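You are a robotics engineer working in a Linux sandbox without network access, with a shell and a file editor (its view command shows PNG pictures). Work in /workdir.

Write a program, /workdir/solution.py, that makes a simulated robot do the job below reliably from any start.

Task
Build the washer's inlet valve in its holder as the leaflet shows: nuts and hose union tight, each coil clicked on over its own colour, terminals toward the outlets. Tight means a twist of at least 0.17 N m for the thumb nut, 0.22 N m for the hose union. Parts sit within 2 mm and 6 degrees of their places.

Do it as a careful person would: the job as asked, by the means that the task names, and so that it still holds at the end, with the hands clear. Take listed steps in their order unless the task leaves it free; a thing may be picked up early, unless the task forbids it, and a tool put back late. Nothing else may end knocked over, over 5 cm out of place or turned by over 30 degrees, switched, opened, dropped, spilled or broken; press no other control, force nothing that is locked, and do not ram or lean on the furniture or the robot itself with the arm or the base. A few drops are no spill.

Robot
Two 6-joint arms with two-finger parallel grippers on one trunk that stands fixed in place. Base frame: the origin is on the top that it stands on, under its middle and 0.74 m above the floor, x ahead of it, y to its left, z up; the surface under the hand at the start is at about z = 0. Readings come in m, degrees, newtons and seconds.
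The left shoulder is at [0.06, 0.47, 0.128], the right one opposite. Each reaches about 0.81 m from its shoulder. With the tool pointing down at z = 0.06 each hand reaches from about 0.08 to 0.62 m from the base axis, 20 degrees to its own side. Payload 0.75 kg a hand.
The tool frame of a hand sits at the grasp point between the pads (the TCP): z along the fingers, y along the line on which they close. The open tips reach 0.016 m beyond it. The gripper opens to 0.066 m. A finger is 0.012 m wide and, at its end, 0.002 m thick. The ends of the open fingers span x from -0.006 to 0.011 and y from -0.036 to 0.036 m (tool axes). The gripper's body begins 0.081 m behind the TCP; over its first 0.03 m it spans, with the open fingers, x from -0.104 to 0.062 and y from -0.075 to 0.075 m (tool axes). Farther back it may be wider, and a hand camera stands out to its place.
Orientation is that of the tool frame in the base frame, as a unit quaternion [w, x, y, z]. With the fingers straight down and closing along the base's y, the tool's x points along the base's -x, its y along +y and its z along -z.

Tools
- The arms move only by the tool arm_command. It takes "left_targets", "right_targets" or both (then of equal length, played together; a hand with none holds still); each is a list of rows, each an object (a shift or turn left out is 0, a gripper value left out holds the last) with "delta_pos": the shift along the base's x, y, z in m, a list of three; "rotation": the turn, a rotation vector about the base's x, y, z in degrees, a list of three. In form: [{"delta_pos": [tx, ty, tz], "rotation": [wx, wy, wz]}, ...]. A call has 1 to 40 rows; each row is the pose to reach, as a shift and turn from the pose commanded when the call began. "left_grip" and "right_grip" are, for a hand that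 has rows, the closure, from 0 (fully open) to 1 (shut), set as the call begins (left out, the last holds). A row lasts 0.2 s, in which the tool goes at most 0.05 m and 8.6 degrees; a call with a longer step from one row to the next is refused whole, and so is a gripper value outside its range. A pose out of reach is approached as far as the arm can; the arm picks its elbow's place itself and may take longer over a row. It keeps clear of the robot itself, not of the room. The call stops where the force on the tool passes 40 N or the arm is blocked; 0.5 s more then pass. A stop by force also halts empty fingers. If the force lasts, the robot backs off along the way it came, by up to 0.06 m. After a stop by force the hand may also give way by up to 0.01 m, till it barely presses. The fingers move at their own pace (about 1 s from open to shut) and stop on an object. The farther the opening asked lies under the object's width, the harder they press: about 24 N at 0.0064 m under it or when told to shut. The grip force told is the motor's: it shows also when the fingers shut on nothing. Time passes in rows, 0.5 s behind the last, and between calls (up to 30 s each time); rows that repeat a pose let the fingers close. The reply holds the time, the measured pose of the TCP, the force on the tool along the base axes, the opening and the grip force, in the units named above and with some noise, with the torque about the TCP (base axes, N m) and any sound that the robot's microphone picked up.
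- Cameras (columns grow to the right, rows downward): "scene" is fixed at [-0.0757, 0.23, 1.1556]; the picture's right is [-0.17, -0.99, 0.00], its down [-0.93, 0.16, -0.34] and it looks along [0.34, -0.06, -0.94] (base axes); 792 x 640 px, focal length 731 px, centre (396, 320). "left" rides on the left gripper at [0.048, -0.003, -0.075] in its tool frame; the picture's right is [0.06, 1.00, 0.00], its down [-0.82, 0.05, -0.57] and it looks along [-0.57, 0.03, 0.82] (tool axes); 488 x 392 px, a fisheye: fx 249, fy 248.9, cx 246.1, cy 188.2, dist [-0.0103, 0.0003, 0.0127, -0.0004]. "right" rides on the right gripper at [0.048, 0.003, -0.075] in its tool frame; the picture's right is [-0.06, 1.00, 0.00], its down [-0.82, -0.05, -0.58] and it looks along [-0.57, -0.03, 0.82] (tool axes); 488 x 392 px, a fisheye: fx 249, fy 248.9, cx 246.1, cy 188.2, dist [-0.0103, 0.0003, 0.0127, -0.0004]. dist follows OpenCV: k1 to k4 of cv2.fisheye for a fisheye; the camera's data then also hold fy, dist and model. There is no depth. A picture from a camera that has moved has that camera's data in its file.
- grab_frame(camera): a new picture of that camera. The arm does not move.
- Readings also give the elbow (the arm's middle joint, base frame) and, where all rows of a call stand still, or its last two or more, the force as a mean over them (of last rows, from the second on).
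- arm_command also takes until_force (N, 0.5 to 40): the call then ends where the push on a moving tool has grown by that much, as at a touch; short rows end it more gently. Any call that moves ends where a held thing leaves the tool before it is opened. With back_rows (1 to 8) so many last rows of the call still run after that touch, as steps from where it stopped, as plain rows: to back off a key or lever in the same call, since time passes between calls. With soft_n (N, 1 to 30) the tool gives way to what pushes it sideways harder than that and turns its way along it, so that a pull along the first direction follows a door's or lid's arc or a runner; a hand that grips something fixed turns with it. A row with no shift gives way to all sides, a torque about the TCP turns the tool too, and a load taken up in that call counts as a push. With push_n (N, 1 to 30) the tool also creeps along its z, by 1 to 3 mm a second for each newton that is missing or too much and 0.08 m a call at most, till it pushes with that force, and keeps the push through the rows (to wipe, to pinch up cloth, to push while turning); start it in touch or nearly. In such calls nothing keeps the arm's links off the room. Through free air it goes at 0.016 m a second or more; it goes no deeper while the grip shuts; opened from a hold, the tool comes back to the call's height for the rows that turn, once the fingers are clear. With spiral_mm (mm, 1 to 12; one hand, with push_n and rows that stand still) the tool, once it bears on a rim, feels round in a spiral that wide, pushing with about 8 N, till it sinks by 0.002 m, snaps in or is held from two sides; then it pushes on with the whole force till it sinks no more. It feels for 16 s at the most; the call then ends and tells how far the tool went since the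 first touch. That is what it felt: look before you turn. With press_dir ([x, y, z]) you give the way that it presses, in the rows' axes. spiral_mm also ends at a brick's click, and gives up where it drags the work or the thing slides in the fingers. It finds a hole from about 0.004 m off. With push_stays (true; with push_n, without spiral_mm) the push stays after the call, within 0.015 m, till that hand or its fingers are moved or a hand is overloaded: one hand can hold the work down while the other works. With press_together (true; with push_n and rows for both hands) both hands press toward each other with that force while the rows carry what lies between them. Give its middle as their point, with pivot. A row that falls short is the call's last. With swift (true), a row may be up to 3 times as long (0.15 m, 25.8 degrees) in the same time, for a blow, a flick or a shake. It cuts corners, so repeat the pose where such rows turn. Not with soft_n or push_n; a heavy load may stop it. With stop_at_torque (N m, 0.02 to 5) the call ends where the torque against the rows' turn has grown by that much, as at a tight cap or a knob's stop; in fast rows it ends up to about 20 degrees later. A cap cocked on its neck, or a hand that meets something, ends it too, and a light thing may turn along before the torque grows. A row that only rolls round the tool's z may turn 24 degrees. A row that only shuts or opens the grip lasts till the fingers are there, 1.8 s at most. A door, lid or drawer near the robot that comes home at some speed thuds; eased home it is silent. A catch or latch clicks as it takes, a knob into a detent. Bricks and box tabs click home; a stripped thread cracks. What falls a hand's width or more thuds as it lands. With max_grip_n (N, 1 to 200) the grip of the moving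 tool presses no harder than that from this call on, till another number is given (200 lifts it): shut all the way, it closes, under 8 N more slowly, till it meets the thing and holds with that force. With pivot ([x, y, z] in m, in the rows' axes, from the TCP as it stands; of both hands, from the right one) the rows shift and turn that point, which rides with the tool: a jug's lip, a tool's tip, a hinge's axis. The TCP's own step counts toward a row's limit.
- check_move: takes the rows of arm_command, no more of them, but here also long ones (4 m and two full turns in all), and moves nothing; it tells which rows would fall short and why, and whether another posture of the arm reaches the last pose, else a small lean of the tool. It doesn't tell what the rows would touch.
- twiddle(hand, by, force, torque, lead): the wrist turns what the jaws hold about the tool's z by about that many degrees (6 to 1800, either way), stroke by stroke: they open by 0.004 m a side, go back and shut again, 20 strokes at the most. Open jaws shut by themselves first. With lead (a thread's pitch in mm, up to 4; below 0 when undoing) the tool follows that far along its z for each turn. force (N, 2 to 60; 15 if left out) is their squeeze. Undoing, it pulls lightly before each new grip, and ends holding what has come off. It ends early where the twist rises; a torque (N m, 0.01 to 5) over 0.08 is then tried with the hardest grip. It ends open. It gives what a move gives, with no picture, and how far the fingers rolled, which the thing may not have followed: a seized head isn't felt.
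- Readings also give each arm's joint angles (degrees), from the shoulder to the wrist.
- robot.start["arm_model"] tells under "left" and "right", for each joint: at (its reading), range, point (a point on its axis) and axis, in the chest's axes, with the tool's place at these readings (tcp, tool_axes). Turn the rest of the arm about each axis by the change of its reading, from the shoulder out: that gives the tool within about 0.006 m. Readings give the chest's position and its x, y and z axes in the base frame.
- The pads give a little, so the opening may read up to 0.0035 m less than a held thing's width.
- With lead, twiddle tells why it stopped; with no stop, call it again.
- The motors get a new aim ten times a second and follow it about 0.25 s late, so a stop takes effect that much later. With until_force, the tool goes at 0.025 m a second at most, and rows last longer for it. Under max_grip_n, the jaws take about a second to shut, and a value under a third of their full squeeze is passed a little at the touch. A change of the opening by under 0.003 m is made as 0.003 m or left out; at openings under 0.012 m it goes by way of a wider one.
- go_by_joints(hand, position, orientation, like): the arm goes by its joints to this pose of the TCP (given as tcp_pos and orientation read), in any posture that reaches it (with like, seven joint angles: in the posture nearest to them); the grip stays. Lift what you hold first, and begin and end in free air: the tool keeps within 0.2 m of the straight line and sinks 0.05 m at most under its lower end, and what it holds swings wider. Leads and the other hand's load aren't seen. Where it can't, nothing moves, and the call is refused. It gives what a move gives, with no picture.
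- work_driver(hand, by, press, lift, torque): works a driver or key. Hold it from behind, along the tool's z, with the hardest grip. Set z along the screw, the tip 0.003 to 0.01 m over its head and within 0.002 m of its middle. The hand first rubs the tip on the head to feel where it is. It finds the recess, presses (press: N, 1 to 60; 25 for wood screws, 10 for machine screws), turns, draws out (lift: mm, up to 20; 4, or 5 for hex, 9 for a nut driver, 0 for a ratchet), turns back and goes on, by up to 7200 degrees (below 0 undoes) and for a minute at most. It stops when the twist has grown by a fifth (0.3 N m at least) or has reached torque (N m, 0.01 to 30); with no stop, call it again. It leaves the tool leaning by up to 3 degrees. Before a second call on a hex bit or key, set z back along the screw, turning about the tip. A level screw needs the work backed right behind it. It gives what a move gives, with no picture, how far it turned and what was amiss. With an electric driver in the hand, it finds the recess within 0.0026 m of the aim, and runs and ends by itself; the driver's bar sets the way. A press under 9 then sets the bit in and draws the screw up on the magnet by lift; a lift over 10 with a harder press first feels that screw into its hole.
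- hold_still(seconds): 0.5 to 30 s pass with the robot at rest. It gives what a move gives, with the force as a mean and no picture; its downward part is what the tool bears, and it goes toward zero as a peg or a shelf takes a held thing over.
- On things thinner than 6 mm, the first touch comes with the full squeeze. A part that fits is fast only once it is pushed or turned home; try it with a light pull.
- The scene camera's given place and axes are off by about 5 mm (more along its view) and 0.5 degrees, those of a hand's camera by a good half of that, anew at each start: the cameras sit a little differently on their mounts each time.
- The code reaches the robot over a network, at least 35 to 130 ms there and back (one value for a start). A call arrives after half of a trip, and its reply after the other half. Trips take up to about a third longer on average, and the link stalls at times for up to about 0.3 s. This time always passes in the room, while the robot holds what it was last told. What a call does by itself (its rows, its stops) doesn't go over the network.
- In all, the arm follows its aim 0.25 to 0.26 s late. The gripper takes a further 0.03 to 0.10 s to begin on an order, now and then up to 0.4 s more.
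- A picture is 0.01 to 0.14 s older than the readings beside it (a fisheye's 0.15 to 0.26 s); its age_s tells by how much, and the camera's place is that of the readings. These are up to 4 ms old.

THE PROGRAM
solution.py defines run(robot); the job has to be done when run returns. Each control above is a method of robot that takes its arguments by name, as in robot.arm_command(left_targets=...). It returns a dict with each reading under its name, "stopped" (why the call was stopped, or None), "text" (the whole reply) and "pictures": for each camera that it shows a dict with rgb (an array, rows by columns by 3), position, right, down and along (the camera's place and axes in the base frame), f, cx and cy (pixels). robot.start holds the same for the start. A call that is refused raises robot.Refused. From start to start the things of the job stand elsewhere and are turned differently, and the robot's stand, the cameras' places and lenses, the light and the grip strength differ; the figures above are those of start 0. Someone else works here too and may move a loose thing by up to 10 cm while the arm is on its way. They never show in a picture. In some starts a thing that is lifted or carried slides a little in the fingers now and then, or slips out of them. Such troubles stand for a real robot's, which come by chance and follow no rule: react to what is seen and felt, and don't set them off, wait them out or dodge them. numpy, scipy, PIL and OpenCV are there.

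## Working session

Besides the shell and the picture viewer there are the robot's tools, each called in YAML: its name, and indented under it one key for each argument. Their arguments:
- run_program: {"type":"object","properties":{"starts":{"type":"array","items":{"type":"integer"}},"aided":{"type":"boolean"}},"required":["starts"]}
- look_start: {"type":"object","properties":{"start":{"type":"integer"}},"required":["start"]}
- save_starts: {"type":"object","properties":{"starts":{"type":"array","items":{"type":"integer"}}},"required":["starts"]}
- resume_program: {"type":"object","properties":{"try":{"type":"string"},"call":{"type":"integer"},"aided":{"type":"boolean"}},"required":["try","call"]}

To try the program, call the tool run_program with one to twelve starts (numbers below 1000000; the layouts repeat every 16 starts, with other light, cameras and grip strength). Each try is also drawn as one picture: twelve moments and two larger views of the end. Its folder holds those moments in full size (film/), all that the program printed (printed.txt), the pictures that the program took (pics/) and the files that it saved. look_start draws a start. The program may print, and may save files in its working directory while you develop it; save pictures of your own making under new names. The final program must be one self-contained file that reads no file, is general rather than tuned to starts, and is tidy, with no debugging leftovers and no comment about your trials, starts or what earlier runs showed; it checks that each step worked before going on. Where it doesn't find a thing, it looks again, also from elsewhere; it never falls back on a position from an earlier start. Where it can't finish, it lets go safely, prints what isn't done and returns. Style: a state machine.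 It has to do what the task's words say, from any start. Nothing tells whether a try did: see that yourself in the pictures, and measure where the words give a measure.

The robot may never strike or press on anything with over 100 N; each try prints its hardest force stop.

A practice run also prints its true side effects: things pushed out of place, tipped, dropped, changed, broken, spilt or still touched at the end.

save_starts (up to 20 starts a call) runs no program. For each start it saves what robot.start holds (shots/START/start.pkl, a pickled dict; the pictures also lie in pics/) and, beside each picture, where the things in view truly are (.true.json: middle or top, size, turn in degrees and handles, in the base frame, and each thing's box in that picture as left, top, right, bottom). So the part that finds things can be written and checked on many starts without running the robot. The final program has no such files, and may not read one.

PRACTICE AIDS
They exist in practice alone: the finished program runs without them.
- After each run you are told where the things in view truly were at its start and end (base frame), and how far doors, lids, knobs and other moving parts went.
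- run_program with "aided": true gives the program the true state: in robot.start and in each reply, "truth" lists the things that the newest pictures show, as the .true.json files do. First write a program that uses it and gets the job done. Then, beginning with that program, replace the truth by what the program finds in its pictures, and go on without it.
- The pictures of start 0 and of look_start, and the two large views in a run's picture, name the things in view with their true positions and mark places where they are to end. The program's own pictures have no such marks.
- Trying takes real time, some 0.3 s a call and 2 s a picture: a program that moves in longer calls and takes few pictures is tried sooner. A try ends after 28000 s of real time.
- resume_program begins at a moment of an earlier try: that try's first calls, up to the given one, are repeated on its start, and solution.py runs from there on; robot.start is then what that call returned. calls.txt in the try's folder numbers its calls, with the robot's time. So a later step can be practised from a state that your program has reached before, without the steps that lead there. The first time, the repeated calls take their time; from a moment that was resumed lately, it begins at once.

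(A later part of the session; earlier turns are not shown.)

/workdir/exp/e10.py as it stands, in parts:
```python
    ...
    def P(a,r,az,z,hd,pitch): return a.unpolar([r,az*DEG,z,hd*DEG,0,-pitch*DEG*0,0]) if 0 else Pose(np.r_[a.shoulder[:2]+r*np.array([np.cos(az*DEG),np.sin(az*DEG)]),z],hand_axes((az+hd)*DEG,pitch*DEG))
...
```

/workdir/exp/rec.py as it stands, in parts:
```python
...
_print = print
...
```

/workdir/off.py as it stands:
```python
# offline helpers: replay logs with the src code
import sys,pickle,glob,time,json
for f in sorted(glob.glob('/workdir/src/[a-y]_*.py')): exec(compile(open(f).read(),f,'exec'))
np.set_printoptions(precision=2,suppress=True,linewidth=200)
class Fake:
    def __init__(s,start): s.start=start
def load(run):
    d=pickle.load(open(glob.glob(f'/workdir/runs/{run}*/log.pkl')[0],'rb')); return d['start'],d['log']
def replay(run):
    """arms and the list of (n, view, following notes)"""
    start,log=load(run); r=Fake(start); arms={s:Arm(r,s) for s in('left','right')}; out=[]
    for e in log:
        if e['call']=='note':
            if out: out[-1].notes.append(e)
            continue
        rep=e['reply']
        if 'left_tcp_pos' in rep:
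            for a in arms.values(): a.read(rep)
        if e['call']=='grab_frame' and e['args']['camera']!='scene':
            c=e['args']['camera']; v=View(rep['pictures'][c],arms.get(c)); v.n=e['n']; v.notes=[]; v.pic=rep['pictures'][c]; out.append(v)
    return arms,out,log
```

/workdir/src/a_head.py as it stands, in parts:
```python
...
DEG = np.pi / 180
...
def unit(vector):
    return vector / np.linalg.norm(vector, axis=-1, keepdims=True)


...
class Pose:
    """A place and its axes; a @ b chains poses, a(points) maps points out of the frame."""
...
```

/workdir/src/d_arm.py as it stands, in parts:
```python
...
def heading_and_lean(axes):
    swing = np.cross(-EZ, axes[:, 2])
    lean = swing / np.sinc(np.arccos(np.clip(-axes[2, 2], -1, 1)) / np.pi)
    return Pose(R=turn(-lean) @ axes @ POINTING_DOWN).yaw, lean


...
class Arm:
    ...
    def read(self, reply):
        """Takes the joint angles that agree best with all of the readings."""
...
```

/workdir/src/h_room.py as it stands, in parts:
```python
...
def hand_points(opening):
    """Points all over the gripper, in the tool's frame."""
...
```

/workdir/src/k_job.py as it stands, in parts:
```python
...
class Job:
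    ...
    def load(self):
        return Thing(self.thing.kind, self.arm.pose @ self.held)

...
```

```bash
cd /workdir && sed -n 260,600p src/k_job.py; cat src/z_run.py; cat exp/rec.py
```

```text
            views = []
        views.append(arm.view())
        seen = fit_around(kind, route.start, views, blockers)
        say("look", seen, route.start.way_to(seen.pose))  # DEV
        if kind is NUT and self.troubles <= self.PATIENCE:
            flipped = fit_around(kind, kind.flipped(route.start), views, blockers)
            say("flipped", flipped.support)  # DEV
            if flipped.support > max(seen.support + 0.07, 0.4):
                thing.pose, self.troubles = flipped.pose, self.troubles + 1
                return self.choose
        if seen.support < 0.35:
            raise Trouble("it is no longer where it was")
        thing.pose = seen.pose
        return self.take

    def take(self):
        """Grips the thing, sees how it lies in the fingers and lifts it."""
        arm, thing, kind = self.arm, self.thing, self.thing.kind
        tool, blockers = thing.pose @ self.route.hold, thing.neighbours(self.room.things)
        if isinstance(self.grip, Pinch):
            arm.settle(tool.raised(arm.height_over(tool)), side=1 * MM, height=3 * MM, yaw=3 * DEG)
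        arm.move(tool, pace=0.012)
        arm.settle(tool, side=0.8 * MM, height=0.8 * MM, yaw=(1 if kind.period else 2 if thing.fallen else 5) * DEG)
        arm.grip(self.grip.shut)
        view = arm.view()
        if not self.holding():
            raise Trouble("the fingers did not get it")
        across = view.tool.R[:, 1]
        centred = thing.pose.moved(across * (across @ (view.tool.p - tool.p)))
        gripped = fit(self.load_kind, centred, [view], reaches=(3, 2, 1.5, 1.5), blockers=blockers)
        plain = kind is not PLUNGER and gripped.support > 0.35 and np.linalg.norm(gripped.middle - Thing(kind, centred).middle) < 2 * MM
        self.held = view.tool.inverse @ (gripped.pose if plain else centred)
        self.held_look = self.load_in(view, [self.held], blockers).pose
        say("gripped", arm.tries, arm.opening, arm.squeeze, gripped.support, plain, centred.way_to(gripped.pose), self.held.way_to(self.held_look))  # DEV
        arm.move(arm.pose.raised(0.02), pace=0.008)
        return self.carry

    def load_in(self, view, guesses, blockers=(), spread=IN_HAND):
        """The load in the tool's frame, as this view alone shows it."""
        seen = best_fit(self.load_kind, [view.tool @ held for held in guesses], [view], spread, reaches=(2.5, 1.5, 1.5),
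                        blockers=blockers, axes=view.tool.R)
        return Thing(seen.kind, view.tool.inverse @ seen.pose, seen.support)

    def look_at_load(self):
        """Makes sure that the load is still there, and follows it where it has slid or swung; gives the view."""
        view = self.arm.view()
        if not self.holding():
            raise Trouble("it slipped out of the fingers")
        pads, down = Pose(PADS.p - 4 * MM * EZ), -view.tool.R[2]
        if self.thing.kind is PLUNGER:          # its ends show plainly only now that it is out of its rack
            shifts = np.outer(np.linspace(-3 * MM, 3 * MM, 9), np.cross(EY, down))
            seen = self.load_in(view, [self.held.moved(shift) for shift in shifts], spread=UNMOVED)
            say("plunger", seen.support, self.held.way_to(seen.pose))  # DEV
            if seen.support > 0.25:
                self.held = self.held_look = seen.pose
        still = self.load_in(view, [self.held_look])
        moved = self.load_in(view, [pads.moved(slide * MM * down, swing * DEG * EY) @ pads.inverse @ self.held_look
                                    for slide in (0, 3, 6, 9) for swing in (0, -10, 10, -22, 22)])
        seen = moved if moved.support > max(still.support + 0.18, 0.45) else still
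        slid = self.held_look.way_to(seen.pose)
        say("in hand", still.support, moved.support, self.arm.opening, slid, self.held_look.way_to(moved.pose))  # DEV
        if seen is moved or (seen.support > 0.45 and np.abs(slid[[0, 2, 4]] / (2 * MM, 3 * MM, 4 * DEG)).max() > 1):
            self.held, self.held_look = self.held.moved(slid[:3], slid[3:]), seen.pose
            say("SLID")  # DEV
        return view

    def carry(self):
        arm, route = self.arm, self.route
        if route.relay:
            self.travel((route.goal @ route.hold).raised(10 * MM))
            self.look_at_load()
            return self.set_down
        self.travel((self.seat() @ self.turned).raised(self.step.entry + 10 * MM) @ self.held.inverse)
        view = self.look_at_load()
        if self.built:
            body, load = self.built[0], Thing(self.thing.kind, view.tool @ self.held)
            seen = fit(BODY, body.pose, [view], IN_POCKET, (2, 1.5, 1.5), [load] + self.built[1:])
            say("body", seen.support, body.pose.way_to(seen.pose))  # DEV
            if seen.support > 0.25:
                body.pose = seen.pose
        self.play = np.zeros(3)
        if self.thing.kind is SEAL:         # the strainer, whose stem it goes over, may stand a little off the middle
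            strainer = self.seat() @ Pose(-FLANGE * MM * EZ)
            seen = fit(STRAINER, strainer, [view], IN_POCKET, (2, 1.5, 1.5), [load])
            self.play = (seen.pose.p - strainer.p) * (seen.support > 0.4)
            say("play", seen.support, self.play * 1000)  # DEV
        return self.put_in

    # ------------------------------------------------------------ putting in

    def enter(self, aim, level):
        """Lines the load up just over the height at which it meets a guide, and dips it in."""
        arm = self.arm
        arm.move(aim.raised(level + 3 * MM) @ self.held.inverse, pace=0.005, free=level == self.step.entry)
        arm.settle(aim.raised(level), self.held, 0.45 * MM, 1.7 * MM, (0.4 if self.thing.kind.period else 5) * DEG, 3 * MM)
        say("hover", arm.tries, aim.way_to(arm.pose @ self.held))  # DEV
        arm.dip(arm.height_over(aim, self.held) - level + 3 * MM)
        say("dip", aim.way_to(arm.pose @ self.held), arm.force)  # DEV

    def release(self):
        arm = self.arm
        top = max(self.skyline, self.load.top) if self.held else self.skyline
        arm.relax(max(self.grip.wide if self.route.relay else self.grip.width + 2 * PLACE_GAP, arm.opening))
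        self.held = None
        self.rise(top)

    def set_down(self):
        """Leaves the load on the table: for the other hand, or to drop into a better stance."""
        thing, goal, pinched = self.thing, self.route.goal, isinstance(self.grip, Pinch)
        self.arm.lower(thing.kind.grounded(goal @ self.route.hold @ self.held) if pinched else goal, self.held)
        left_at = Pose(np.r_[self.load.pose.p[:2], goal.p[2]], goal.R)
        self.release()
        if pinched:
            thing.pose, self.troubles = goal, self.troubles + 1
            return self.search if self.troubles <= self.PATIENCE else self.give_up
        seen = fit_around(thing.kind, left_at, [self.arm.view()], ())
        say("relayed", seen, goal.way_to(seen.pose))  # DEV
        thing.pose = seen.pose
        if seen.support < 0.33:
            raise Trouble("it is not where it was set down")
        return self.choose

    def put_in(self):
        """Enters the load guide by guide; where it bears on a rim, lifts it a little and tries again beside."""
        arm, step = self.arm, self.step
        seat, level = (self.seat() @ self.turned).moved(self.play), step.entry
        for _ in range(3 + len(step.guides)):
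            aim = seat.moved(hand_axes(heading_and_lean(arm.pose.R)[0]) @ FEELERS[self.misses % len(FEELERS)])
            self.enter(aim, level)
            ahead = step.guides[step.guides < level - 5 * MM]
            goal = ahead[0] + 5 * MM if len(ahead) else step.rest
            left = arm.lower(aim.raised(goal), self.held)
            if left > 3 * MM and step.kind is SEAL:         # a catch swings it in the light grip
                self.misses = len(FEELERS)
                break
            if left > 3 * MM:
                level = step.entry if goal + left > step.entry - 2 * MM else goal + left
                self.misses += 1
            elif len(ahead):
                level = ahead[0]
            elif step.kind in THREADS:
                return self.screw
            else:
                return self.press
        raise Trouble("it does not go in")

    def regrip(self, angle, height, spot=FINGERTIPS):
        """Opens, rolls back to an angle and takes hold again, with that spot of the tool that far above the seat."""
        arm = self.arm
        if arm.opening < self.grip.width + PLACE_GAP:
            arm.relax(self.grip.width + 2 * PLACE_GAP)
        arm.send(arm.rolled(angle, 22 * DEG))
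        tips = Pose(self.seat().p + height * EZ, hand_axes(heading_and_lean(arm.pose.R)[0]))
        if np.hypot(*((arm.pose @ spot).p - tips.p)[:2]) > 6 * MM:
            raise Trouble("the hand is pushed off")
        arm.settle(tips, spot, 0.9 * MM, 1.2 * MM, 8 * DEG)
        arm.grip(0)
        say("regrip", arm.tries, ((arm.pose @ spot).p - self.seat().p) * 1000, arm.opening)  # DEV
        if not self.holding():
            raise Trouble("the fingers did not get it")

    def screw(self):
        """Turns a nut or the union down stroke by stroke, till it meets its seat and comes tight."""
        arm, grip, rise = self.arm, self.grip, self.step.rest
        pitch, tight = THREADS[self.thing.kind]
        self.thing.pose, self.held = self.seat() @ self.turned, None
        arm.relax(grip.width + 2 * PLACE_GAP)
        first, last = arm.roll_range()
        for _ in range(int(2 * np.pi * (rise / pitch + 4) / (last - first))):
            self.regrip(first, grip.span[0] + rise)
            before = arm.joints[5]
            arm.bear_down(1.5 * MM)
            met = arm.twist(last, 12 * DEG, 0.6 * tight)
            rise = max(rise - pitch * abs(arm.joints[5] - before) / (2 * np.pi), 0)
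            say("stroke", met, (arm.joints[5] - before) / DEG, ((arm.pose @ FINGERTIPS).p - self.seat().p) * 1000, arm.opening, arm.torque)  # DEV
            if met and self.tighten(first, min(rise, 1 * MM), tight):
                self.felt_home = True
                return self.let_go
        raise Trouble("it does not come tight")

    def tighten(self, first, rise, tight):
        """Short strokes, each from a fresh grip, till they meet more than the twist asked for and get no further;
        tells whether they did."""
        arm, met = self.arm, 0
        for start in first + np.arange(8) * 7 * DEG:
            self.regrip(start, self.grip.span[0] + rise, PADS)
            met += arm.twist(start + 35 * DEG, 5 * DEG, 1.3 * tight)
            say("tighten", met, (arm.chain.screw * arm.joints[5] - start) / DEG, ((arm.pose @ PADS).p - self.seat().p) * 1000, arm.opening, arm.torque)  # DEV
            if met > (1 if arm.chain.screw * arm.joints[5] - start < 10 * DEG else 3):
                return True
        return False

    def screw_again(self):
        """Brings the open hand down again round the thing in its seat."""
        self.use(self.route.arm)
        tool = self.thing.pose.raised(self.step.rest) @ self.route.hold
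        above = tool.raised(self.thing.kind.height)
        self.travel(above, self.grip.width + 2 * PLACE_GAP)
        self.arm.settle(above, height=2 * MM, yaw=5 * DEG)
        self.arm.move(tool, pace=0.005)
        return self.screw

    def press(self):
        """With the thing at its seat: a coil is home only once it is pushed till it clicks."""
        if self.thing.kind is COIL:
            self.arm.push(33)
            say("press", self.arm.clicked, self.seat().way_to(self.arm.pose))  # DEV
        self.felt_home = self.thing.kind is not COIL
        return self.let_go

    def tamp(self):
        """Presses on a thing from above with the fingertips, and feels whether it is at its seat."""
        self.use(self.route.arm)
        arm, thing = self.arm, self.thing
        opening, height = np.array(STRADDLE[thing.kind]) * MM
        tool = Pose(thing.pose.p + height * EZ, (thing.pose @ self.route.hold).R) @ PADS.inverse
        self.travel(tool.raised(self.step.entry + 8 * MM), opening)
        for height in (self.step.entry + 2 * MM, 6 * MM):
            if arm.lower(tool.raised(height)) < 2 * MM:
                arm.settle(tool.raised(height), height=2 * MM, yaw=2 * DEG)
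        arm.lower(tool.raised(-5 * MM * (thing.kind in MOUTHS)))
        say("tamped", tool.way_to(arm.pose))  # DEV
        if not -4.5 * MM < arm.height_over(tool) < 2.5 * MM:
            self.felt_home = False
            raise Trouble("it is not felt at its seat")
        return self.press

    def let_go(self):
        self.thing.pose = self.seat() @ self.turned
        self.felt_home |= self.thing.kind is COIL and self.arm.clicked
        self.release()
        return self.check

    def inspect(self, views):
        """The thing, if the views show it at its seat, and whether it sits right there."""
        seat, kind, blockers = self.thing.pose, self.thing.kind, self.thing.neighbours(self.room.things)
        if kind in MOUTHS:          # their edges are faint in the body, but what they cover is dark
            others = [thing for thing in self.built[1:] if np.hypot(*(thing.pose.p - seat.p)[:2]) > 10 * MM]
            say("covered", [colour_of(self.thing, [view], MOUTHS[kind], others)[0].round(2).item() for view in views])  # DEV
            covered = all(colour_of(self.thing, [view], MOUTHS[kind], others)[0] > 0.25 for view in views)
            return self.thing if covered else None, covered
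        home = fit(kind, seat, views, IN_SEAT, (2.5, 2, 1.5, 1.5), blockers)
        high = best_fit(kind, [seat.raised(z * MM) for z in (4, 8, 12)], views, IN_SEAT, blockers=blockers)
        seen = high if high.support > home.support + 0.1 else home
        say("placed", home.support, high.support, seat.way_to(seen.pose), colour_of(seen, views))  # DEV
        if seen.support < (0.3 if coloured_like(kind, colour_of(seen, views)) else 0.55):
            return None, False
        askew = kind in (SEAL, COIL) and seen.support < 0.45
        off = np.abs(seat.way_to(seen.pose) / SEATED)
        if kind is DIAPHRAGM and self.felt_home:        # black in a black bore: its height is felt better than seen
            off[2] /= 3
        return seen, off.max() < 1 and not askew

    def check(self):
        """Looks whether the thing sits in its seat; from more sides where one view leaves a doubt."""
        arm, thing, kind = self.arm, self.thing, self.thing.kind
        arm.move(arm.pose.raised(12 * MM), opening=0.05)
        views = [arm.view()] + ([arm.side_view()] if kind is PLUNGER else [])
        seen, right = self.inspect(views)
        if kind is BODY or not right:
            views = self.look_round(thing.pose.p, 0.04) + views * (kind not in MOUTHS)
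            seen, right = self.inspect(views)
        if not seen:
            raise Trouble("it is not in its seat")
        if not (right and self.felt_home):
            print("%s: it is not home yet" % self.step.name)
            self.troubles += 1
            if self.troubles > self.PATIENCE:
                return self.give_up
            if kind in THREADS:
                return self.screw_again
            self.tamps += 1
            if self.tamps % 3 and (right or kind is not COIL):
                return self.tamp
            thing.pose = seen.pose
            return self.choose
        if kind is BODY:
            thing.pose = fit(BODY, thing.pose, views, blockers=thing.neighbours(self.room.things)).pose
            self.rings = ring_colours(thing, views)
            say("rings", self.rings)  # DEV
        self.built.append(thing)
        self.todo.pop(0)
        self.thing, self.troubles, self.misses, self.tamps, self.room.mishaps = None, 0, 0, 0, []
        return self.choose

    # ------------------------------------------------------------ when things go wrong, and the end

    def recover(self):
        """Comes up from where the hand is; goes on with its load, or looks for the thing again."""
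        arm = self.arm
        if self.held and self.holding():
            self.rise((arm.pose @ self.held).p[2] + self.step.entry)
            if self.misses >= len(FEELERS):         # it may not lie in the fingers as thought: take it anew
                self.route, self.misses = (asides(self.room, self.thing, self.route) + [self.route])[0], 0
            return self.carry
        if self.held and not self.route.relay and np.hypot(*(self.load.pose.p - self.seat().p)[:2]) < 10 * MM:
            return self.let_go          # it may have dropped into its seat
        if self.held:
            self.thing.pose = upright(*self.load.middle[:2])
        if self.thing:
            self.release()
        return self.search

    def give_up(self):
        """Leaves a load on a free spot, or where it came from."""
        if self.held and self.holding():
            place = ([route.goal for route in asides(self.room, self.thing, self.route)] + [self.route.start])[0]
            self.rise(self.skyline)
            self.travel(place.raised(20 * MM) @ self.held.inverse)
            self.arm.lower(place, self.held)
        if self.thing:
            self.release()
        return self.finish

    def finish(self):
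        print("Not done: " + ", ".join(step.name for step in self.todo) if self.todo else "The valve is built.")
        self.park()
        return None


def run(robot):
    Job(robot).run()


# ---- development recorder
import pickle as _pk, traceback as _tb, time as _time, io as _io, glob as _glob, sys as _sys
RESUME = None   # (run folder, checkpoint number)
STOP = None     # stop when this many steps are built
class Rec:
    def __init__(s, robot):
        s._r = robot; s.start = robot.start; s.Refused = robot.Refused; s.log = []; s.n = 0; s.t = 0
    def __getattr__(s, name):
        f = getattr(s._r, name)
        def g(**k):
            r = f(**k); s.n += 1; s.t = r.get('time_s', s.t)
            s.log.append({'n': s.n, 'call': name, 'args': k, 'reply': r}); return r
        return g
    def note(s, **k): s.log.append({'n': s.n, 'call': 'note', **k})
    def save(s): _pk.dump({'start': s.start, 'log': s.log}, open('log.pkl', 'wb'))
def _fmt(x):
    if isinstance(x, Thing): return '%s %s y%.1f s%.2f' % (x.kind.name, np.round(x.pose.p * 1000, 1), x.pose.yaw / DEG, x.support)
    if isinstance(x, np.ndarray) and x.shape == (6,): return '[%.1f %.1f %.1f | %.1f %.1f %.1f]' % (*(x[:3] * 1000), *np.degrees(x[3:]))
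    if isinstance(x, (float, np.floating)): return '%.4g' % x if abs(x) < .1 else '%.2f' % x
    return str(x)
_print = print
def say(*a):
    with open('say.txt', 'a') as f: _print('%d/%.0f' % (REC.n, REC.t), *map(_fmt, a), file=f)
def tell(*a): say('!!', *a); _print('%d' % REC.n, *[str(x)[:300] for x in a], flush=True)
def extra(arm): return [line[:90] for line in arm.reply["text"].split("\n") if not line.startswith(("left", "right", "chest", "time"))]
class _P(_pk.Pickler):
    def persistent_id(s, o):
        if o is REC: return ('rec',)
        if isinstance(o, type) and globals().get(o.__name__) is o and o.__module__ == Pose.__module__: return ('g', o.__name__)
        if isinstance(o, Kind): return ('g', next(k for k, v in globals().items() if v is o))
        if isinstance(o, Step) and o in STEPS: return ('step', STEPS.index(o))
        if isinstance(o, Grip): return ('grip', next(k for k, v in globals().items() if isinstance(v, Kind) and GRIPS.get(v) is o))
        if isinstance(o, View):
            if not hasattr(o, 'file'):
                o.file = 'view%d_%d.pkl' % (REC.n, id(o)); d = {k: v for k, v in o.__dict__.items() if k not in ('image', 'clear', 'arm')}
                _P(open(o.file, 'wb')).dump((o.arm.side, d))
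            return ('view', o.file)
    def reducer_override(s, o):
        if not isinstance(o, type) and type(o).__module__ == Pose.__module__ and hasattr(o, '__dict__') and not callable(type(o).__dict__.get('__get__')) and type(o).__name__ in globals():
            return object.__new__, (type(o),), o.__dict__
        return NotImplemented
class _U(_pk.Unpickler):
    views = {}
    def persistent_load(s, p):
        if p[0] == 'rec': return REC
        if p[0] == 'g': return globals()[p[1]]
        if p[0] == 'step': return STEPS[p[1]]
        if p[0] == 'grip': return GRIPS[globals()[p[1]]]
        if p[1] not in _U.views:
            side, d = _U(open(_glob.glob('/workdir/runs/*/' + p[1])[0], 'rb')).load(); v = object.__new__(View); v.__dict__.update(d); v.side = side; _U.views[p[1]] = v
        return _U.views[p[1]]
def restore(folder, n):
    job, name = _U(open(_glob.glob('/workdir/runs/%s*/ck%d_*.pkl' % (folder, n))[-1], 'rb')).load()
    for a in job.arms: hasattr(a, 'commanded') or a.note_aim(a.aim)
    job.__dict__.setdefault('leads', []); job.room.__dict__.setdefault('mishaps', [])
    for v in _U.views.values(): v.arm = job.arms[v.side == 'right']
    return job, name
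class Stop(BaseException): pass
def checkpoint(job, state):
    if not _glob.glob('ck%d_*.pkl' % REC.n): _P(open('ck%d_%s.pkl' % (REC.n, state.__name__), 'wb')).dump((job, state.__name__))
    if STOP is not None and len(job.built) >= STOP and state.__name__ == 'choose': raise Stop
def run(robot):
    rec = Rec(robot); globals()['REC'] = rec; globals()['print'] = tell
    np.set_printoptions(precision=2, suppress=True, linewidth=200)
    try:
        if RESUME and robot.start['time_s'] > 1:
            job, name = restore(*RESUME); rec.n = RESUME[1]; job.__dict__.pop('survey', 0); job.begin = getattr(job, name); globals().get('patch', id)(job); job.run()
        else: main(rec)
    except Stop: pass
    except Exception: _print(_tb.format_exc()[-1500:])
    rec.save()
```

```bash
cd /workdir && cat t21.py; cat ds.py | head -80; ls runs | tail -30; df -h /workdir | tail -1
```

```text
exec(open('/workdir/ds.py').read())
say=lambda *a:_print(*map(_fmt,a))
np.set_printoptions(precision=3,suppress=True,linewidth=200)
for run in sys.argv[1:]:
    start,log=load(run); sc=start['pictures']['scene']['position']; prev=None; out=[]
    for e in log:
        if e['call']=='note': continue
        r=e['reply']
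        if e['call']=='arm_command' and ('out of reach' in r['text'] or r['stopped'] and 'torque' not in r['stopped']):
            side='left' if 'left_targets' in e['args'] else 'right'
            out.append((e['n'],side,len(e['args'][side+'_targets']),np.array(prev[side+'_tcp_pos']),'->',np.array(prev[side+'_tcp_pos'])+e['args'][side+'_targets'][-1]['delta_pos'],'got',np.array(r[side+'_tcp_pos']),[l[:260] for l in r['text'].split('\n') if not l.startswith(('left','right','chest','time'))]))
        if 'left_tcp_pos' in r: prev=r
    _print(run,'scene',np.array(sc))
    for o in out: _print('   ',*o)
# builds v/checks.pkl : for each check, the job state and its views
exec(open('/workdir/hh.py').read().split("if __name__")[0])
def dataset(runs,state):
    for run in runs:
        C=cks(run); job0,_=ck(run,[n for n,s in C if s=='choose'][0]); VV=run_views(run,job0); start,log=load(run); E={e['n']:e for e in log if e['call']!='note'}
        for (n,s),(m,_) in zip(C,C[1:]+[(9999,0)]):
            if s==state:
                job,_=ck(run,n); V=[(k,v) for k,v in VV.items() if n<k<=m]
                if V: yield run,n,job,[v for k,v in V],[E[k]['reply'].get('truth',[]) for k,v in V]
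def looks(runs):
    """(run,n,job at carry,views of the choose/take state before it)"""
    for run in runs:
        C=cks(run); job0,_=ck(run,[n for n,s in C if s=='choose'][0]); VV=run_views(run,job0)
        for (n,s),(m,t) in zip(C,C[1:]):
            if t=='carry' and s=='choose':
                job,_=ck(run,m); V=[v for k,v in VV.items() if n<k<=m]
                if V: yield run,m,job,V
032_start40
032_start41
033_start38
033_start39
033_start40
033_start41
034_start41
034_start42
034_start43
034_start54
035_start54
036_start33
036_start34
036_start44
036_start45
037_start46
037_start47
038_start33
038_start44
038_start48
038_start49
038_start50
038_start51
039_start52
039_start53
040_start55
040_start56
040_start57
040_start58
040_start59
/dev/vda        252G   19G   63G  23% /
```

```bash
cd /workdir && grep -n "out of reach" runs/03[6-9]*/printed.txt runs/040*/printed.txt | head -30; cat rm.py; cat t18.py; cat t19.py
```

```text
runs/037_start46/printed.txt:19:896 middle guide tube: the left arm was stopped: out of reach
runs/037_start46/printed.txt:20:1020 middle guide tube: the left arm was stopped: out of reach
runs/040_start58/printed.txt:4:616 right plunger: the right arm was stopped: out of reach
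runs/040_start58/printed.txt:5:742 right plunger: the right arm was stopped: out of reach
runs/040_start59/printed.txt:1:240 left plunger: the right arm was stopped: out of reach
runs/040_start59/printed.txt:3:295 middle plunger: the right arm was stopped: out of reach
runs/040_start59/printed.txt:4:521 right plunger: the right arm was stopped: out of reach
runs/040_start59/printed.txt:5:524 right plunger: the right arm was stopped: out of reach
# offline: take_stock + choose for every step on the saved surveys
exec(open("/workdir/off.py").read()); exec(open("/workdir/sv.py").read().replace("from off import *",""))
exec(open('/workdir/exp/rec.py').read())
class _R: start=None; Refused=Exception
REC=Rec(_R())
def job_of(s):
    A,V=survey(s); j=object.__new__(Job); j.arms=A; j.arm=A[0]; j.room,j.built,j.todo=Room(),[],list(STEPS); j.surveys=1; j.thing=j.held=None; j.rings=['red','yellow','green']
    j.take_stock(V,TABLE); j.room.map_table(V); return j,[k.name for k in j.missing]
if __name__=='__main__':
  _say=say
  for s in map(int,sys.argv[1:]):
    t0=time.time(); say=lambda *a:0; j,ok=job_of(s); print('start',s,ok,'%.0f s'%(time.time()-t0)); out=[]
    while j.todo:
        t0=time.time()
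        try: j.choose()
        except Trouble as e: out.append('%s: %s'%(j.todo.pop(0).name,e)); continue
        r=j.route; out.append('%s %s%.1f%s(%d)%s'%(j.step.kind.name[-5:],r.arm.side[0],r.cost,'R'*r.relay,heading_and_lean(r.hold.R)[1][:2].round(2).__abs__().max()/DEG,'[%.0fs]'%(time.time()-t0) if time.time()-t0>3 else '')); j.thing.pose=r.goal
        if not r.relay: j.built.append(j.thing); j.todo.pop(0); j.thing=None
        if len(out)>30: break
    print('  '+'; '.join(out),flush=True)
exec(open('/workdir/ds.py').read())
say=lambda *a:_print(*map(_fmt,a))
np.set_printoptions(precision=2,suppress=True,linewidth=200)
# search at a checkpoint, offline: t18.py RUN N
def research(run,n):
    C=cks(run); n=[m for m,s in C if s=='search' and abs(m-n)<6][0]; job,_=ck(run,n); VV=run_views(run,job); V=[v for k,v in VV.items() if n<k<=min([m for m,s in C if m>n])][:4]
    things=[t for t in job.room.things if t is not job.thing]; place=job.thing.middle; t0=time.time(); kind=job.thing.kind
    F=find_lost(kind,[u for k,c,u in STOCK if k is kind][0]*MM,EdgeMaps(V,*(place[:2]+[[-.17],[.17]])),1,things); say(run,n,len(V),'->',*F,*[f.pose.tilt/DEG for f in F],time.time()-t0)
for a in sys.argv[1:]: research(a.split(':')[0],int(a.split(':')[1]))
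exec(open('/workdir/ds.py').read())
say=lambda *a:_print(*map(_fmt,a))
np.set_printoptions(precision=2,suppress=True,linewidth=200)
run='040_start55'; job,_=ck(run,[n for n,s in cks(run) if s=='choose'][0]); VV=run_views(run,job); rack=job.room.of_kind(RACK)[0]
for a,b in ((0,108),(109,215)):
    V=[v for k,v in VV.items() if a<=k<=b]
    for h in RACK_HOLES:
        t=Thing(PLUNGER,rack.pose@h); s=seen_in(V,t,[rack]); B=best_views(PLUNGER,t.pose,V)
        say(a,s,s.colour,'plain',fit(PLUNGER,t.pose,B,blockers=[rack]).support,[round(fit(PLUNGER,s.pose,[v],blockers=[rack],reaches=(1.5,1.5)).support,2).item() for v in B],[[k for k in VV if VV[k] is v][0] for v in B])
```

```bash
cd /workdir && python3 t21.py 036_start33 036_start34 036_start44 036_start45 037_start46 037_start47 038_start33 038_start44 038_start48 038_start49 038_start50 038_start51 039_start52 039_start53 040_start55 040_start56 040_start57 040_start58 040_start59 2>&1 | cut -c1-600
```

```text
036_start33 scene [-0.44  -0.843  0.845]
    1119 right 7 [ 0.286 -0.274  0.035] -> [ 0.286 -0.274  0.055] got [ 0.286 -0.273  0.055] ['stopped in row 7 (right hand): the held thing left the tool; the commanded pose is now the measured one']
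    1244 right 7 [ 0.386 -0.257  0.029] -> [ 0.385 -0.257  0.049] got [ 0.385 -0.258  0.051] ['stopped in row 7 (right hand): the held thing left the tool; the commanded pose is now the measured one']
036_start34 scene [-0.282  0.947  1.05 ]
036_start44 scene [0.148 0.873 0.742]
    457 right 18 [ 0.5   -0.086  0.041] -> [0.292 0.075 0.095] got [0.294 0.076 0.094] ['stopped in row 17 (right hand): the held thing left the tool; the commanded pose is now the measured one']
036_start45 scene [-0.034  0.137  1.159]
037_start46 scene [-0.235 -0.526  0.757]
    896 left 35 [0.258 0.337 0.2  ] -> [0.203 0.468 0.048] got [0.202 0.468 0.097] []
    1020 left 36 [0.258 0.337 0.2  ] -> [0.203 0.494 0.049] got [0.202 0.492 0.102] []
    1893 left 9 [0.195 0.164 0.08 ] -> [0.199 0.076 0.12 ] got [0.2   0.08  0.122] ['stopped in row 9 (left hand): the held thing left the tool; the commanded pose is now the measured one']
037_start47 scene [-0.336 -0.419  0.728]
    307 left 2 [0.297 0.122 0.058] -> [0.297 0.122 0.058] got [0.298 0.121 0.059] ['stops so far: 1, the hardest at 40 N', 'stopped in row 2 (left hand): the force on the tool passed its limit at 40 N (the readings are from after the stop); the commanded pose is now the measured one']
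038_start33 scene [-0.44  -0.843  0.845]
038_start44 scene [0.148 0.873 0.742]
    954 right 25 [ 0.396 -0.274  0.056] -> [ 0.162 -0.005  0.048] got [ 0.37  -0.209  0.155] ['heard: thud', 'stopped in row 7 (right hand): the held thing left the tool; the commanded pose is now the measured one']
038_start48 scene [-0.294 -0.579  0.689]
    232 left 7 [0.233 0.39  0.029] -> [0.233 0.39  0.05 ] got [0.233 0.39  0.029] ['stopped in row 1 (left hand): the held thing left the tool; the commanded pose is now the measured one']
038_start49 scene [-0.197  0.172  1.112]
038_start50 scene [-0.5   -0.58   0.928]
038_start51 scene [-0.33   0.71   0.759]
    825 left 2 [ 0.175 -0.013  0.018] -> [ 0.175 -0.013  0.018] got [ 0.175 -0.012  0.017] ['stopped in row 2 (left hand): the held thing left the tool; the commanded pose is now the measured one']
039_start52 scene [-0.212 -0.25   0.953]
039_start53 scene [0.157 0.985 0.659]
040_start55 scene [-0.408 -0.479  1.215]
040_start56 scene [-0.221  0.937  1.155]
040_start57 scene [-0.266 -0.511  0.686]
040_start58 scene [-0.295 -0.566  0.672]
    175 left 3 [0.189 0.113 0.053] -> [0.189 0.111 0.059] got [0.189 0.114 0.053] ['stopped in row 3 (left hand): the held thing left the tool; the commanded pose is now the measured one']
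    616 right 17 [ 0.027 -0.209  0.124] -> [ 0.014 -0.091  0.128] got [ 0.02  -0.153  0.123] []
    742 right 11 [ 0.022 -0.146  0.054] -> [ 0.03  -0.131  0.093] got [ 0.028 -0.135  0.088] []
040_start59 scene [-0.416 -0.525  0.816]
    240 right 10 [ 0.023 -0.162  0.059] -> [ 0.032 -0.136  0.086] got [ 0.029 -0.153  0.081] []
    295 right 17 [ 0.045 -0.229  0.122] -> [ 0.036 -0.107  0.128] got [ 0.043 -0.152  0.124] []
    521 right 22 [0.15  0.018 0.101] -> [-0.107 -0.22   0.061] got [ 0.059 -0.019  0.11 ] []
    524 right 30 [ 0.059 -0.019  0.11 ] -> [-0.151 -0.264  0.114] got [ 0.059 -0.02   0.115] []
```

```bash
cd /workdir && cat runs/040_start59/say.txt | cut -c1-220 | sed -n 1,75p; ls runs/040_start59/film | head -20
```

```text
108/190 found holder [159.6  31.2  -0.5] y-89.3 s0.67
108/190 found body [260.3 355.    0.3] y-98.4 s0.67
108/190 found clamp plate [ 344.6 -264.2   14.3] y111.2 s0.58
108/190 found rack [  26.5 -218.1    0.1] y99.2 s0.72
108/190 found seal [  35.8 -279.4   22. ] y-0.0 s0.61
108/190 found coil [ 103.6 -185.1   -0.1] y-82.3 s0.80 coil [ 166.1 -162.4    0.1] y-104.6 s0.77 coil [ 170.6 -275.    -0. ] y-121.0 s0.72
108/190 found hose union [ 257.5 -290.8   -0.2] y-0.0 s0.60
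108/190 found thumb nut [ 372.8 -109.8    0. ] y-0.0 s0.72 thumb nut [ 244.4 -119.     0.2] y0.0 s0.71
108/190 found guide tube [279.  114.9   0. ] y-0.0 s0.70 guide tube [ 46.1 267.6  -0.1] y0.0 s0.70 guide tube [153.6 206.3  -0.1] y-0.0 s0.67
108/190 found diaphragm [ 34.1 217.2  -0.1] y-0.0 s0.64 diaphragm [ 43.6 315.9  -0.1] y0.0 s0.64 diaphragm [  4.1 172.2  -0.1] y0.0 s0.59
108/190 found strainer [162.2 315.2  -0. ] y-0.0 s0.49
108/190 found plunger [  22.6 -193.5    5.1] y99.2 s0.57 plunger [  16.1 -154.     5.1] y99.2 s0.53 plunger [  29.1 -232.3    5.1] y99.2 s0.53
108/190 == valve body left 1.08  r 0.23 0.45 lean 0.03639 0.06154 tilt 0.03639 0.06154
112/227 look body [260.2 355.2   0.1] y-98.5 s0.66 [-0.1 0.1 -0.2 | 0.0 0.0 -0.1]
116/232 gripped 0 0.0316 30.20 0.54 True [0.1 0.2 0.0 | -0.0 -0.0 0.0] [0.0 0.0 -0.0 | 0.0 0.0 0.0]
120/240 in hand 0.53 0.53 0.0316 [-0.0 0.0 -0.1 | -0.0 0.1 0.0] [-0.0 0.0 -0.1 | -0.0 0.1 0.0]
123/244 hover 2 [-0.1 -0.9 15.2 | -0.2 -0.1 -0.1]
124/246 dip [0.1 -0.0 10.9 | 0.2 -0.0 -0.1] [-0.7, 2.5, -1.2]
130/256 down [0.4 -0.2 -0.3 | -0.0 -0.2 -0.0] [0.5, 3.9, 4.9]
136/263 placed 0.67 0.66 [0.2 -0.4 0.5 | 0.0 0.3 0.1] [2.68 1.9  1.32]
148/288 placed 0.65 0.66 [0.4 -0.5 0.6 | 0.1 0.1 0.1] [2.44 1.74 1.2 ]
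148/288 rings ['red', 'yellow', 'green']
148/288 == left diaphragm left 2.68  r 0.30 0.41 lean 0.002732 0.11 tilt 0.002732 0.11
151/300 look diaphragm [  3.9 171.9  -0.1] y-105.0 s0.71 [-0.3 -0.3 -0.0 | -0.0 -0.0 -0.0]
155/305 gripped 0 0.0062 9.10 0.50 True [0.2 0.0 -0.0 | -0.0 0.0 0.0] [-0.2 0.0 0.3 | 0.0 -0.6 -0.0]
159/312 in hand 0.62 0.62 0.0062 [-0.3 -0.0 0.5 | 0.0 0.5 -0.0] [-0.3 -0.0 0.5 | 0.0 0.5 -0.0]
159/312 body 0.55 [0.3 0.2 0.0 | 0.0 0.0 0.1]
162/316 hover 2 [0.6 -1.0 12.7 | -0.3 -0.1 -0.1]
163/318 dip [1.0 0.6 5.9 | 0.7 -0.1 -0.1] [0.6, 0.9, -0.3]
167/324 down [-0.1 -0.3 -0.9 | 0.5 -0.0 -0.1] [-1.4, 3.1, 8.9]
173/331 placed 0.73 0.73 [0.1 -0.1 1.2 | 0.2 -0.2 0.0] [0.09 0.08 0.08]
173/331 == middle diaphragm left 2.68  r 0.25 0.45 lean 0.003881 0.11 tilt 0.003881 0.11
176/340 look diaphragm [ 34.1 217.2  -0.1] y-105.0 s0.67 [-0.0 -0.1 -0.0 | -0.0 0.0 0.0]
180/345 gripped 0 0.0065 8.90 0.42 True [-0.1 0.1 -0.0 | -0.0 0.0 -0.0] [-0.3 0.0 0.3 | 0.0 -0.8 -0.0]
184/352 in hand 0.49 0.55 0.0065 [-0.3 -0.0 0.5 | 0.0 -0.0 -0.0] [-1.8 0.2 1.7 | 0.0 -9.5 0.0]
184/352 body 0.55 [0.1 -0.2 0.0 | -0.0 -0.0 -0.1]
185/354 hover 0 [0.0 -0.3 11.6 | -0.1 -0.2 -0.1]
186/356 dip [0.3 0.9 4.9 | 0.7 -0.2 -0.1] [-0.1, 0.4, -0.3]
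190/362 down [-0.4 -0.9 -1.0 | -0.1 -0.2 0.1] [-0.7, 6.4, 4.6]
196/369 placed 0.74 0.68 [-0.1 -0.1 0.6 | -0.1 -0.5 -0.0] [0.07 0.07 0.06]
196/369 == right diaphragm left 3.45  r 0.16 0.49 lean 15.00 15.11 tilt 0.003764 0.11
199/377 look diaphragm [ 43.6 315.6  -0.1] y-90.0 s0.82 [-0.1 -0.3 -0.1 | -0.0 -0.0 0.0]
204/382 gripped 1 0.0062 10.90 0.68 True [0.4 -0.4 -0.0 | -0.0 0.0 -0.0] [-0.3 0.0 0.7 | 0.0 -0.2 0.0]
208/390 in hand 0.78 0.78 0.0062 [-0.2 -0.0 0.6 | -0.0 0.8 -0.0] [-0.2 -0.0 0.6 | -0.0 0.8 -0.0]
208/390 body 0.64 [-0.1 0.1 0.0 | -0.0 -0.0 0.0]
212/395 hover 3 [0.2 -0.5 12.6 | -0.3 -0.0 -0.1]
214/399 dip [-0.1 0.3 0.5 | 0.7 0.1 -0.1] [-1.4, 4.3, -0.8]
217/403 down [-0.0 -1.3 -0.5 | -0.4 -0.1 -0.0] [-1.0, 8.2, 5.1]
223/410 placed 0.66 0.70 [-0.1 -0.2 1.3 | 0.7 -0.6 -0.0] [0.03 0.05 0.07]
223/410 == left plunger right 0.66  r 0.32 0.55 lean 0.05278 0.11 tilt 0.05278 0.11
232/431 look plunger [  15.1 -153.7    5. ] y99.2 s0.54 [-1.0 0.2 -0.0 | 0.0 -0.0 -0.0]
238/438 gripped 2 0.0056 29.90 0.43 False [0.0 -0.3 -0.0 | -0.0 -0.0 0.0] [0.1 0.0 0.1 | 0.0 -0.2 -0.0]
240/441 !! left plunger: the right arm was stopped: out of reach
244/448 plunger 0.42 [0.1 0.0 0.0 | 0.0 -0.1 -0.0]
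244/448 in hand 0.48 0.48 0.0056 [-0.1 0.0 0.1 | 0.0 -0.5 -0.0] [-0.1 0.0 0.1 | 0.0 -0.5 -0.0]
244/448 body 0.63 [-0.2 0.0 -0.0 | -0.0 -0.0 -0.1]
249/455 hover 4 [0.0 0.2 11.8 | 0.1 0.2 -0.6]
251/458 dip [-0.8 -0.8 9.6 | -0.2 0.3 -0.6] [0.4, -2.1, -0.3]
256/466 down [0.2 -1.1 0.3 | -0.0 -0.0 -0.0] [0.4, -0.2, 0.0]
266/476 covered [0.6899999976158142, 0.6700000166893005]
266/476 == middle plunger right 0.63  r 0.28 0.51 lean 0.05421 0.11 tilt 0.05421 0.11
274/491 look plunger [  21.5 -195.8    5. ] y99.2 s0.52 [-1.1 -2.3 -0.0 | 0.0 -0.0 -0.0]
281/499 gripped 3 0.0056 29.80 0.39 False [0.1 -0.3 -0.0 | -0.0 -0.0 0.0] [0.2 0.0 0.3 | 0.0 -0.0 -0.0]
285/508 SLIP middle plunger [  33.29 -167.35   92.22]
295/526 !! middle plunger: the right arm was stopped: out of reach
402/708    cand plunger [  41.9 -186.    16.8] y-75.8 s0.63 91.05 0.63 [1.1  0.83 0.67]
402/708    cand plunger [  44.1 -190.     3.5] y99.2 s0.49 90.00 0.54 [0.13 0.18 0.25]
402/708    cand plunger [  38.7 -187.    18.8] y94.1 s0.51 84.54 0.51 [1.74 1.27 0.97]
402/708    cand plunger [  43.6 -188.8    2.4] y-79.6 s0.51 89.54 0.51 [0.13 0.19 0.25]
402/708 found plunger [  41.9 -186.    16.8] y-75.8 s0.63
402/708 KNOWN plunger [  28.8 -236.3    5. ] y99.2 s0.51 0.05219 [('plunger', [0.021, -0.236, 0.02], -81.0, 0)]
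402/708 KNOWN plunger [  41.9 -186.    16.8] y-75.8 s0.63 91.05 [('plunger', [0.027, -0.173, 0.018], 14.0, 90)]
402/708 == middle plunger right 11.04 relay r 0.28 0.33 lean 0.007785 2.091e-06 tilt 91.05 91.05
411/758 look plunger [  38.  -187.    16.9] y-76.0 s0.46 [-3.9 -1.0 0.1 | 0.0 -0.0 -0.4]
417/764 gripped 1 0.0056 30.10 0.36 False [0.1 0.5 0.0 | 0.0 -0.0 -0.5] [-0.3 -0.0 -0.3 | -0.0 -0.7 -0.0]
00_0s.png
01_44s.png
02_82s.png
03_133s.png
04_189s.png
05_302s.png
06_472s.png
07_658s.png
08_878s.png
09_1030s.png
10_1207s.png
11_1383s.png
```

View /workdir/runs/040_start59/film/05_302s.png

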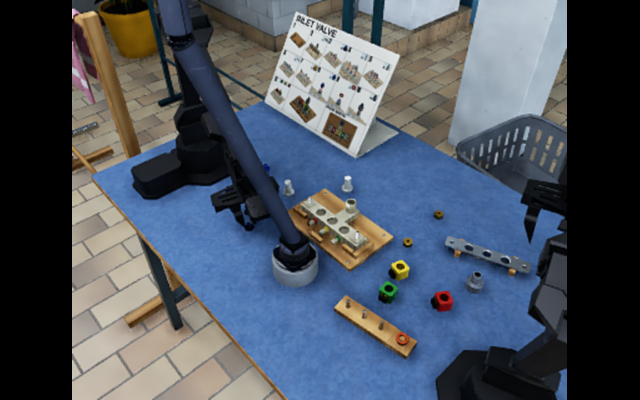

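```bash
cd /workdir && cat > t22.py <<'EOF'
exec(open('/workdir/ds.py').read())
np.set_printoptions(precision=3,suppress=True,linewidth=200)
for run,ns in (('040_start58',(616,742)),('040_start59',(240,295,521,524))):
    start,log=load(run)
    for e in log:
        if e['n'] in ns and e['call']=='arm_command':
            r=e['reply']; w,x,y,z=r['right_orientation']; P=Pose(r['right_tcp_pos'],Rotation.from_quat([x,y,z,w]).as_matrix())
            pts=P(hand_points(r['right_opening'])); h,l=heading_and_lean(P.R)
            out=[]
            for lean in (0,.2,.3,.4,.5):
                ax=unit(np.array([-lean,0,1.])); d=np.linalg.norm(pts-np.outer(pts@ax,ax),axis=1); out.append(d.min())
            _print(run,e['n'],P.p,'head %.0f'%(h/DEG),l/DEG,'op',r['right_opening'],np.array(out),'wrist',P(np.array([0,0,-.2])),'elbow',r['right_elbow'])
            _print('    ',[l for l in r['text'].split('\n') if 'reach' in l][0][:400])
EOF
python3 t22.py; python3 - <<'EOF'
import pickle,glob
d=pickle.load(open(glob.glob('/workdir/shots/*/start.pkl')[0],'rb')); print(d.keys()); print(d['arm_model']['right'])
EOF
```

```text
040_start58 616 [ 0.02  -0.153  0.123] head 98 [-18.467  -0.782   0.   ] op 0.0659 [0.021 0.026 0.029 0.032 0.04 ] wrist [ 0.018 -0.09   0.313] elbow [0.049, -0.3691, 0.417]
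     right hand out of reach, approached as far as the arm can: row 7 (row 7: the arm would meet the robot's body; short by 0.006 m and 3.0 degrees)
040_start58 742 [ 0.028 -0.135  0.088] head 92 [-23.446   1.015   0.   ] op 0.0055 [0.008 0.003 0.005 0.01  0.014] wrist [ 0.031 -0.056  0.271] elbow [0.0499, -0.3268, 0.398]
     right hand out of reach, approached as far as the arm can: row 7 (row 7: the arm would meet the robot's body; short by 0.005 m and 6.0 degrees)
040_start59 240 [ 0.029 -0.153  0.081] head 100 [-13.005  -4.348   0.   ] op 0.0056 [0.028 0.034 0.038 0.04  0.042] wrist [ 0.014 -0.108  0.276] elbow [0.0468, -0.3698, 0.417]
     right hand out of reach, approached as far as the arm can: row 5 (row 5: the arm would meet the robot's body; short by 0.01 m and 8.0 degrees)
040_start59 295 [ 0.043 -0.152  0.124] head 101 [-20.462  -6.88    0.   ] op 0.066 [0.022 0.029 0.032 0.035 0.044] wrist [ 0.019 -0.083  0.31 ] elbow [0.049, -0.3622, 0.4138]
     right hand out of reach, approached as far as the arm can: row 9 (row 9: the arm would meet the robot's body; short by 0.008 m and 4.0 degrees)
040_start59 521 [ 0.059 -0.019  0.11 ] head 146 [-4.19  -1.964  0.   ] op 0.0164 [0.005 0.004 0.003 0.012 0.026] wrist [ 0.053 -0.004  0.309] elbow [0.057, -0.2962, 0.379]
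     right hand out of reach, approached as far as the arm can: row 6 (row 6: the arm would meet the robot's body; short by 0.029 m and 3.0 degrees)
040_start59 524 [ 0.059 -0.02   0.115] head 146 [-3.84 -1.93  0.  ] op 0.0657 [0.005 0.004 0.004 0.015 0.028] wrist [ 0.053 -0.006  0.314] elbow [0.0571, -0.2989, 0.3811]
     right hand out of reach, approached as far as the arm can: row 3 (row 3: the arm would meet the robot's body; short by 0.016 m and 4.0 degrees)
dict_keys(['stopped', 'text', 'time_s', 'left_tcp_pos', 'left_orientation', 'left_wrist_force', 'left_torque', 'left_opening', 'left_grasp_force', 'left_joint angles', 'left_elbow', 'right_tcp_pos', 'right_orientation', 'right_wrist_force', 'right_torque', 'right_opening', 'right_grasp_force', 'right_joint angles', 'right_elbow', 'chest position', 'chest axes', 'pictures', 'arm_model'])
{'at': [53.88, 26.05, 0.0, 55.5, -0.03, 99.31, 53.68], 'range': [[-175.0, 175.0], [-104.0, 70.0], [0.0, 0.0], [2.0, 178.0], [-175.0, 175.0], [-105.0, 126.0], [-175.0, 175.0]], 'point': [[0.06, -0.47, -0.048], [0.06, -0.47, 0.0], [0.06, -0.47, 0.0], [0.1692, -0.3204, 0.2434], [0.2858, -0.1606, 0.2728], [0.3441, -0.0807, 0.2875], [0.3433, -0.082, 0.1827]], 'axis': [[0.0, 0.0, 1.0], [-0.8078, 0.5895, 0.0], [0.0, 0.0, 0.0], [-0.8078, 0.5895, 0.0], [0.5831, 0.799, 0.1469], [-0.8077, 0.5896, -0.0005], [-0.0085, -0.0125, -0.9999]], 'slides': [False, False, False, False, False, False, False], 'tcp': [0.3425, -0.0832, 0.0878], 'tool_axes': [[-1.0, -0.0025, 0.0077], [-0.0026, 0.9999, -0.0125], [-0.0077, -0.0125, -0.9999]]}
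```

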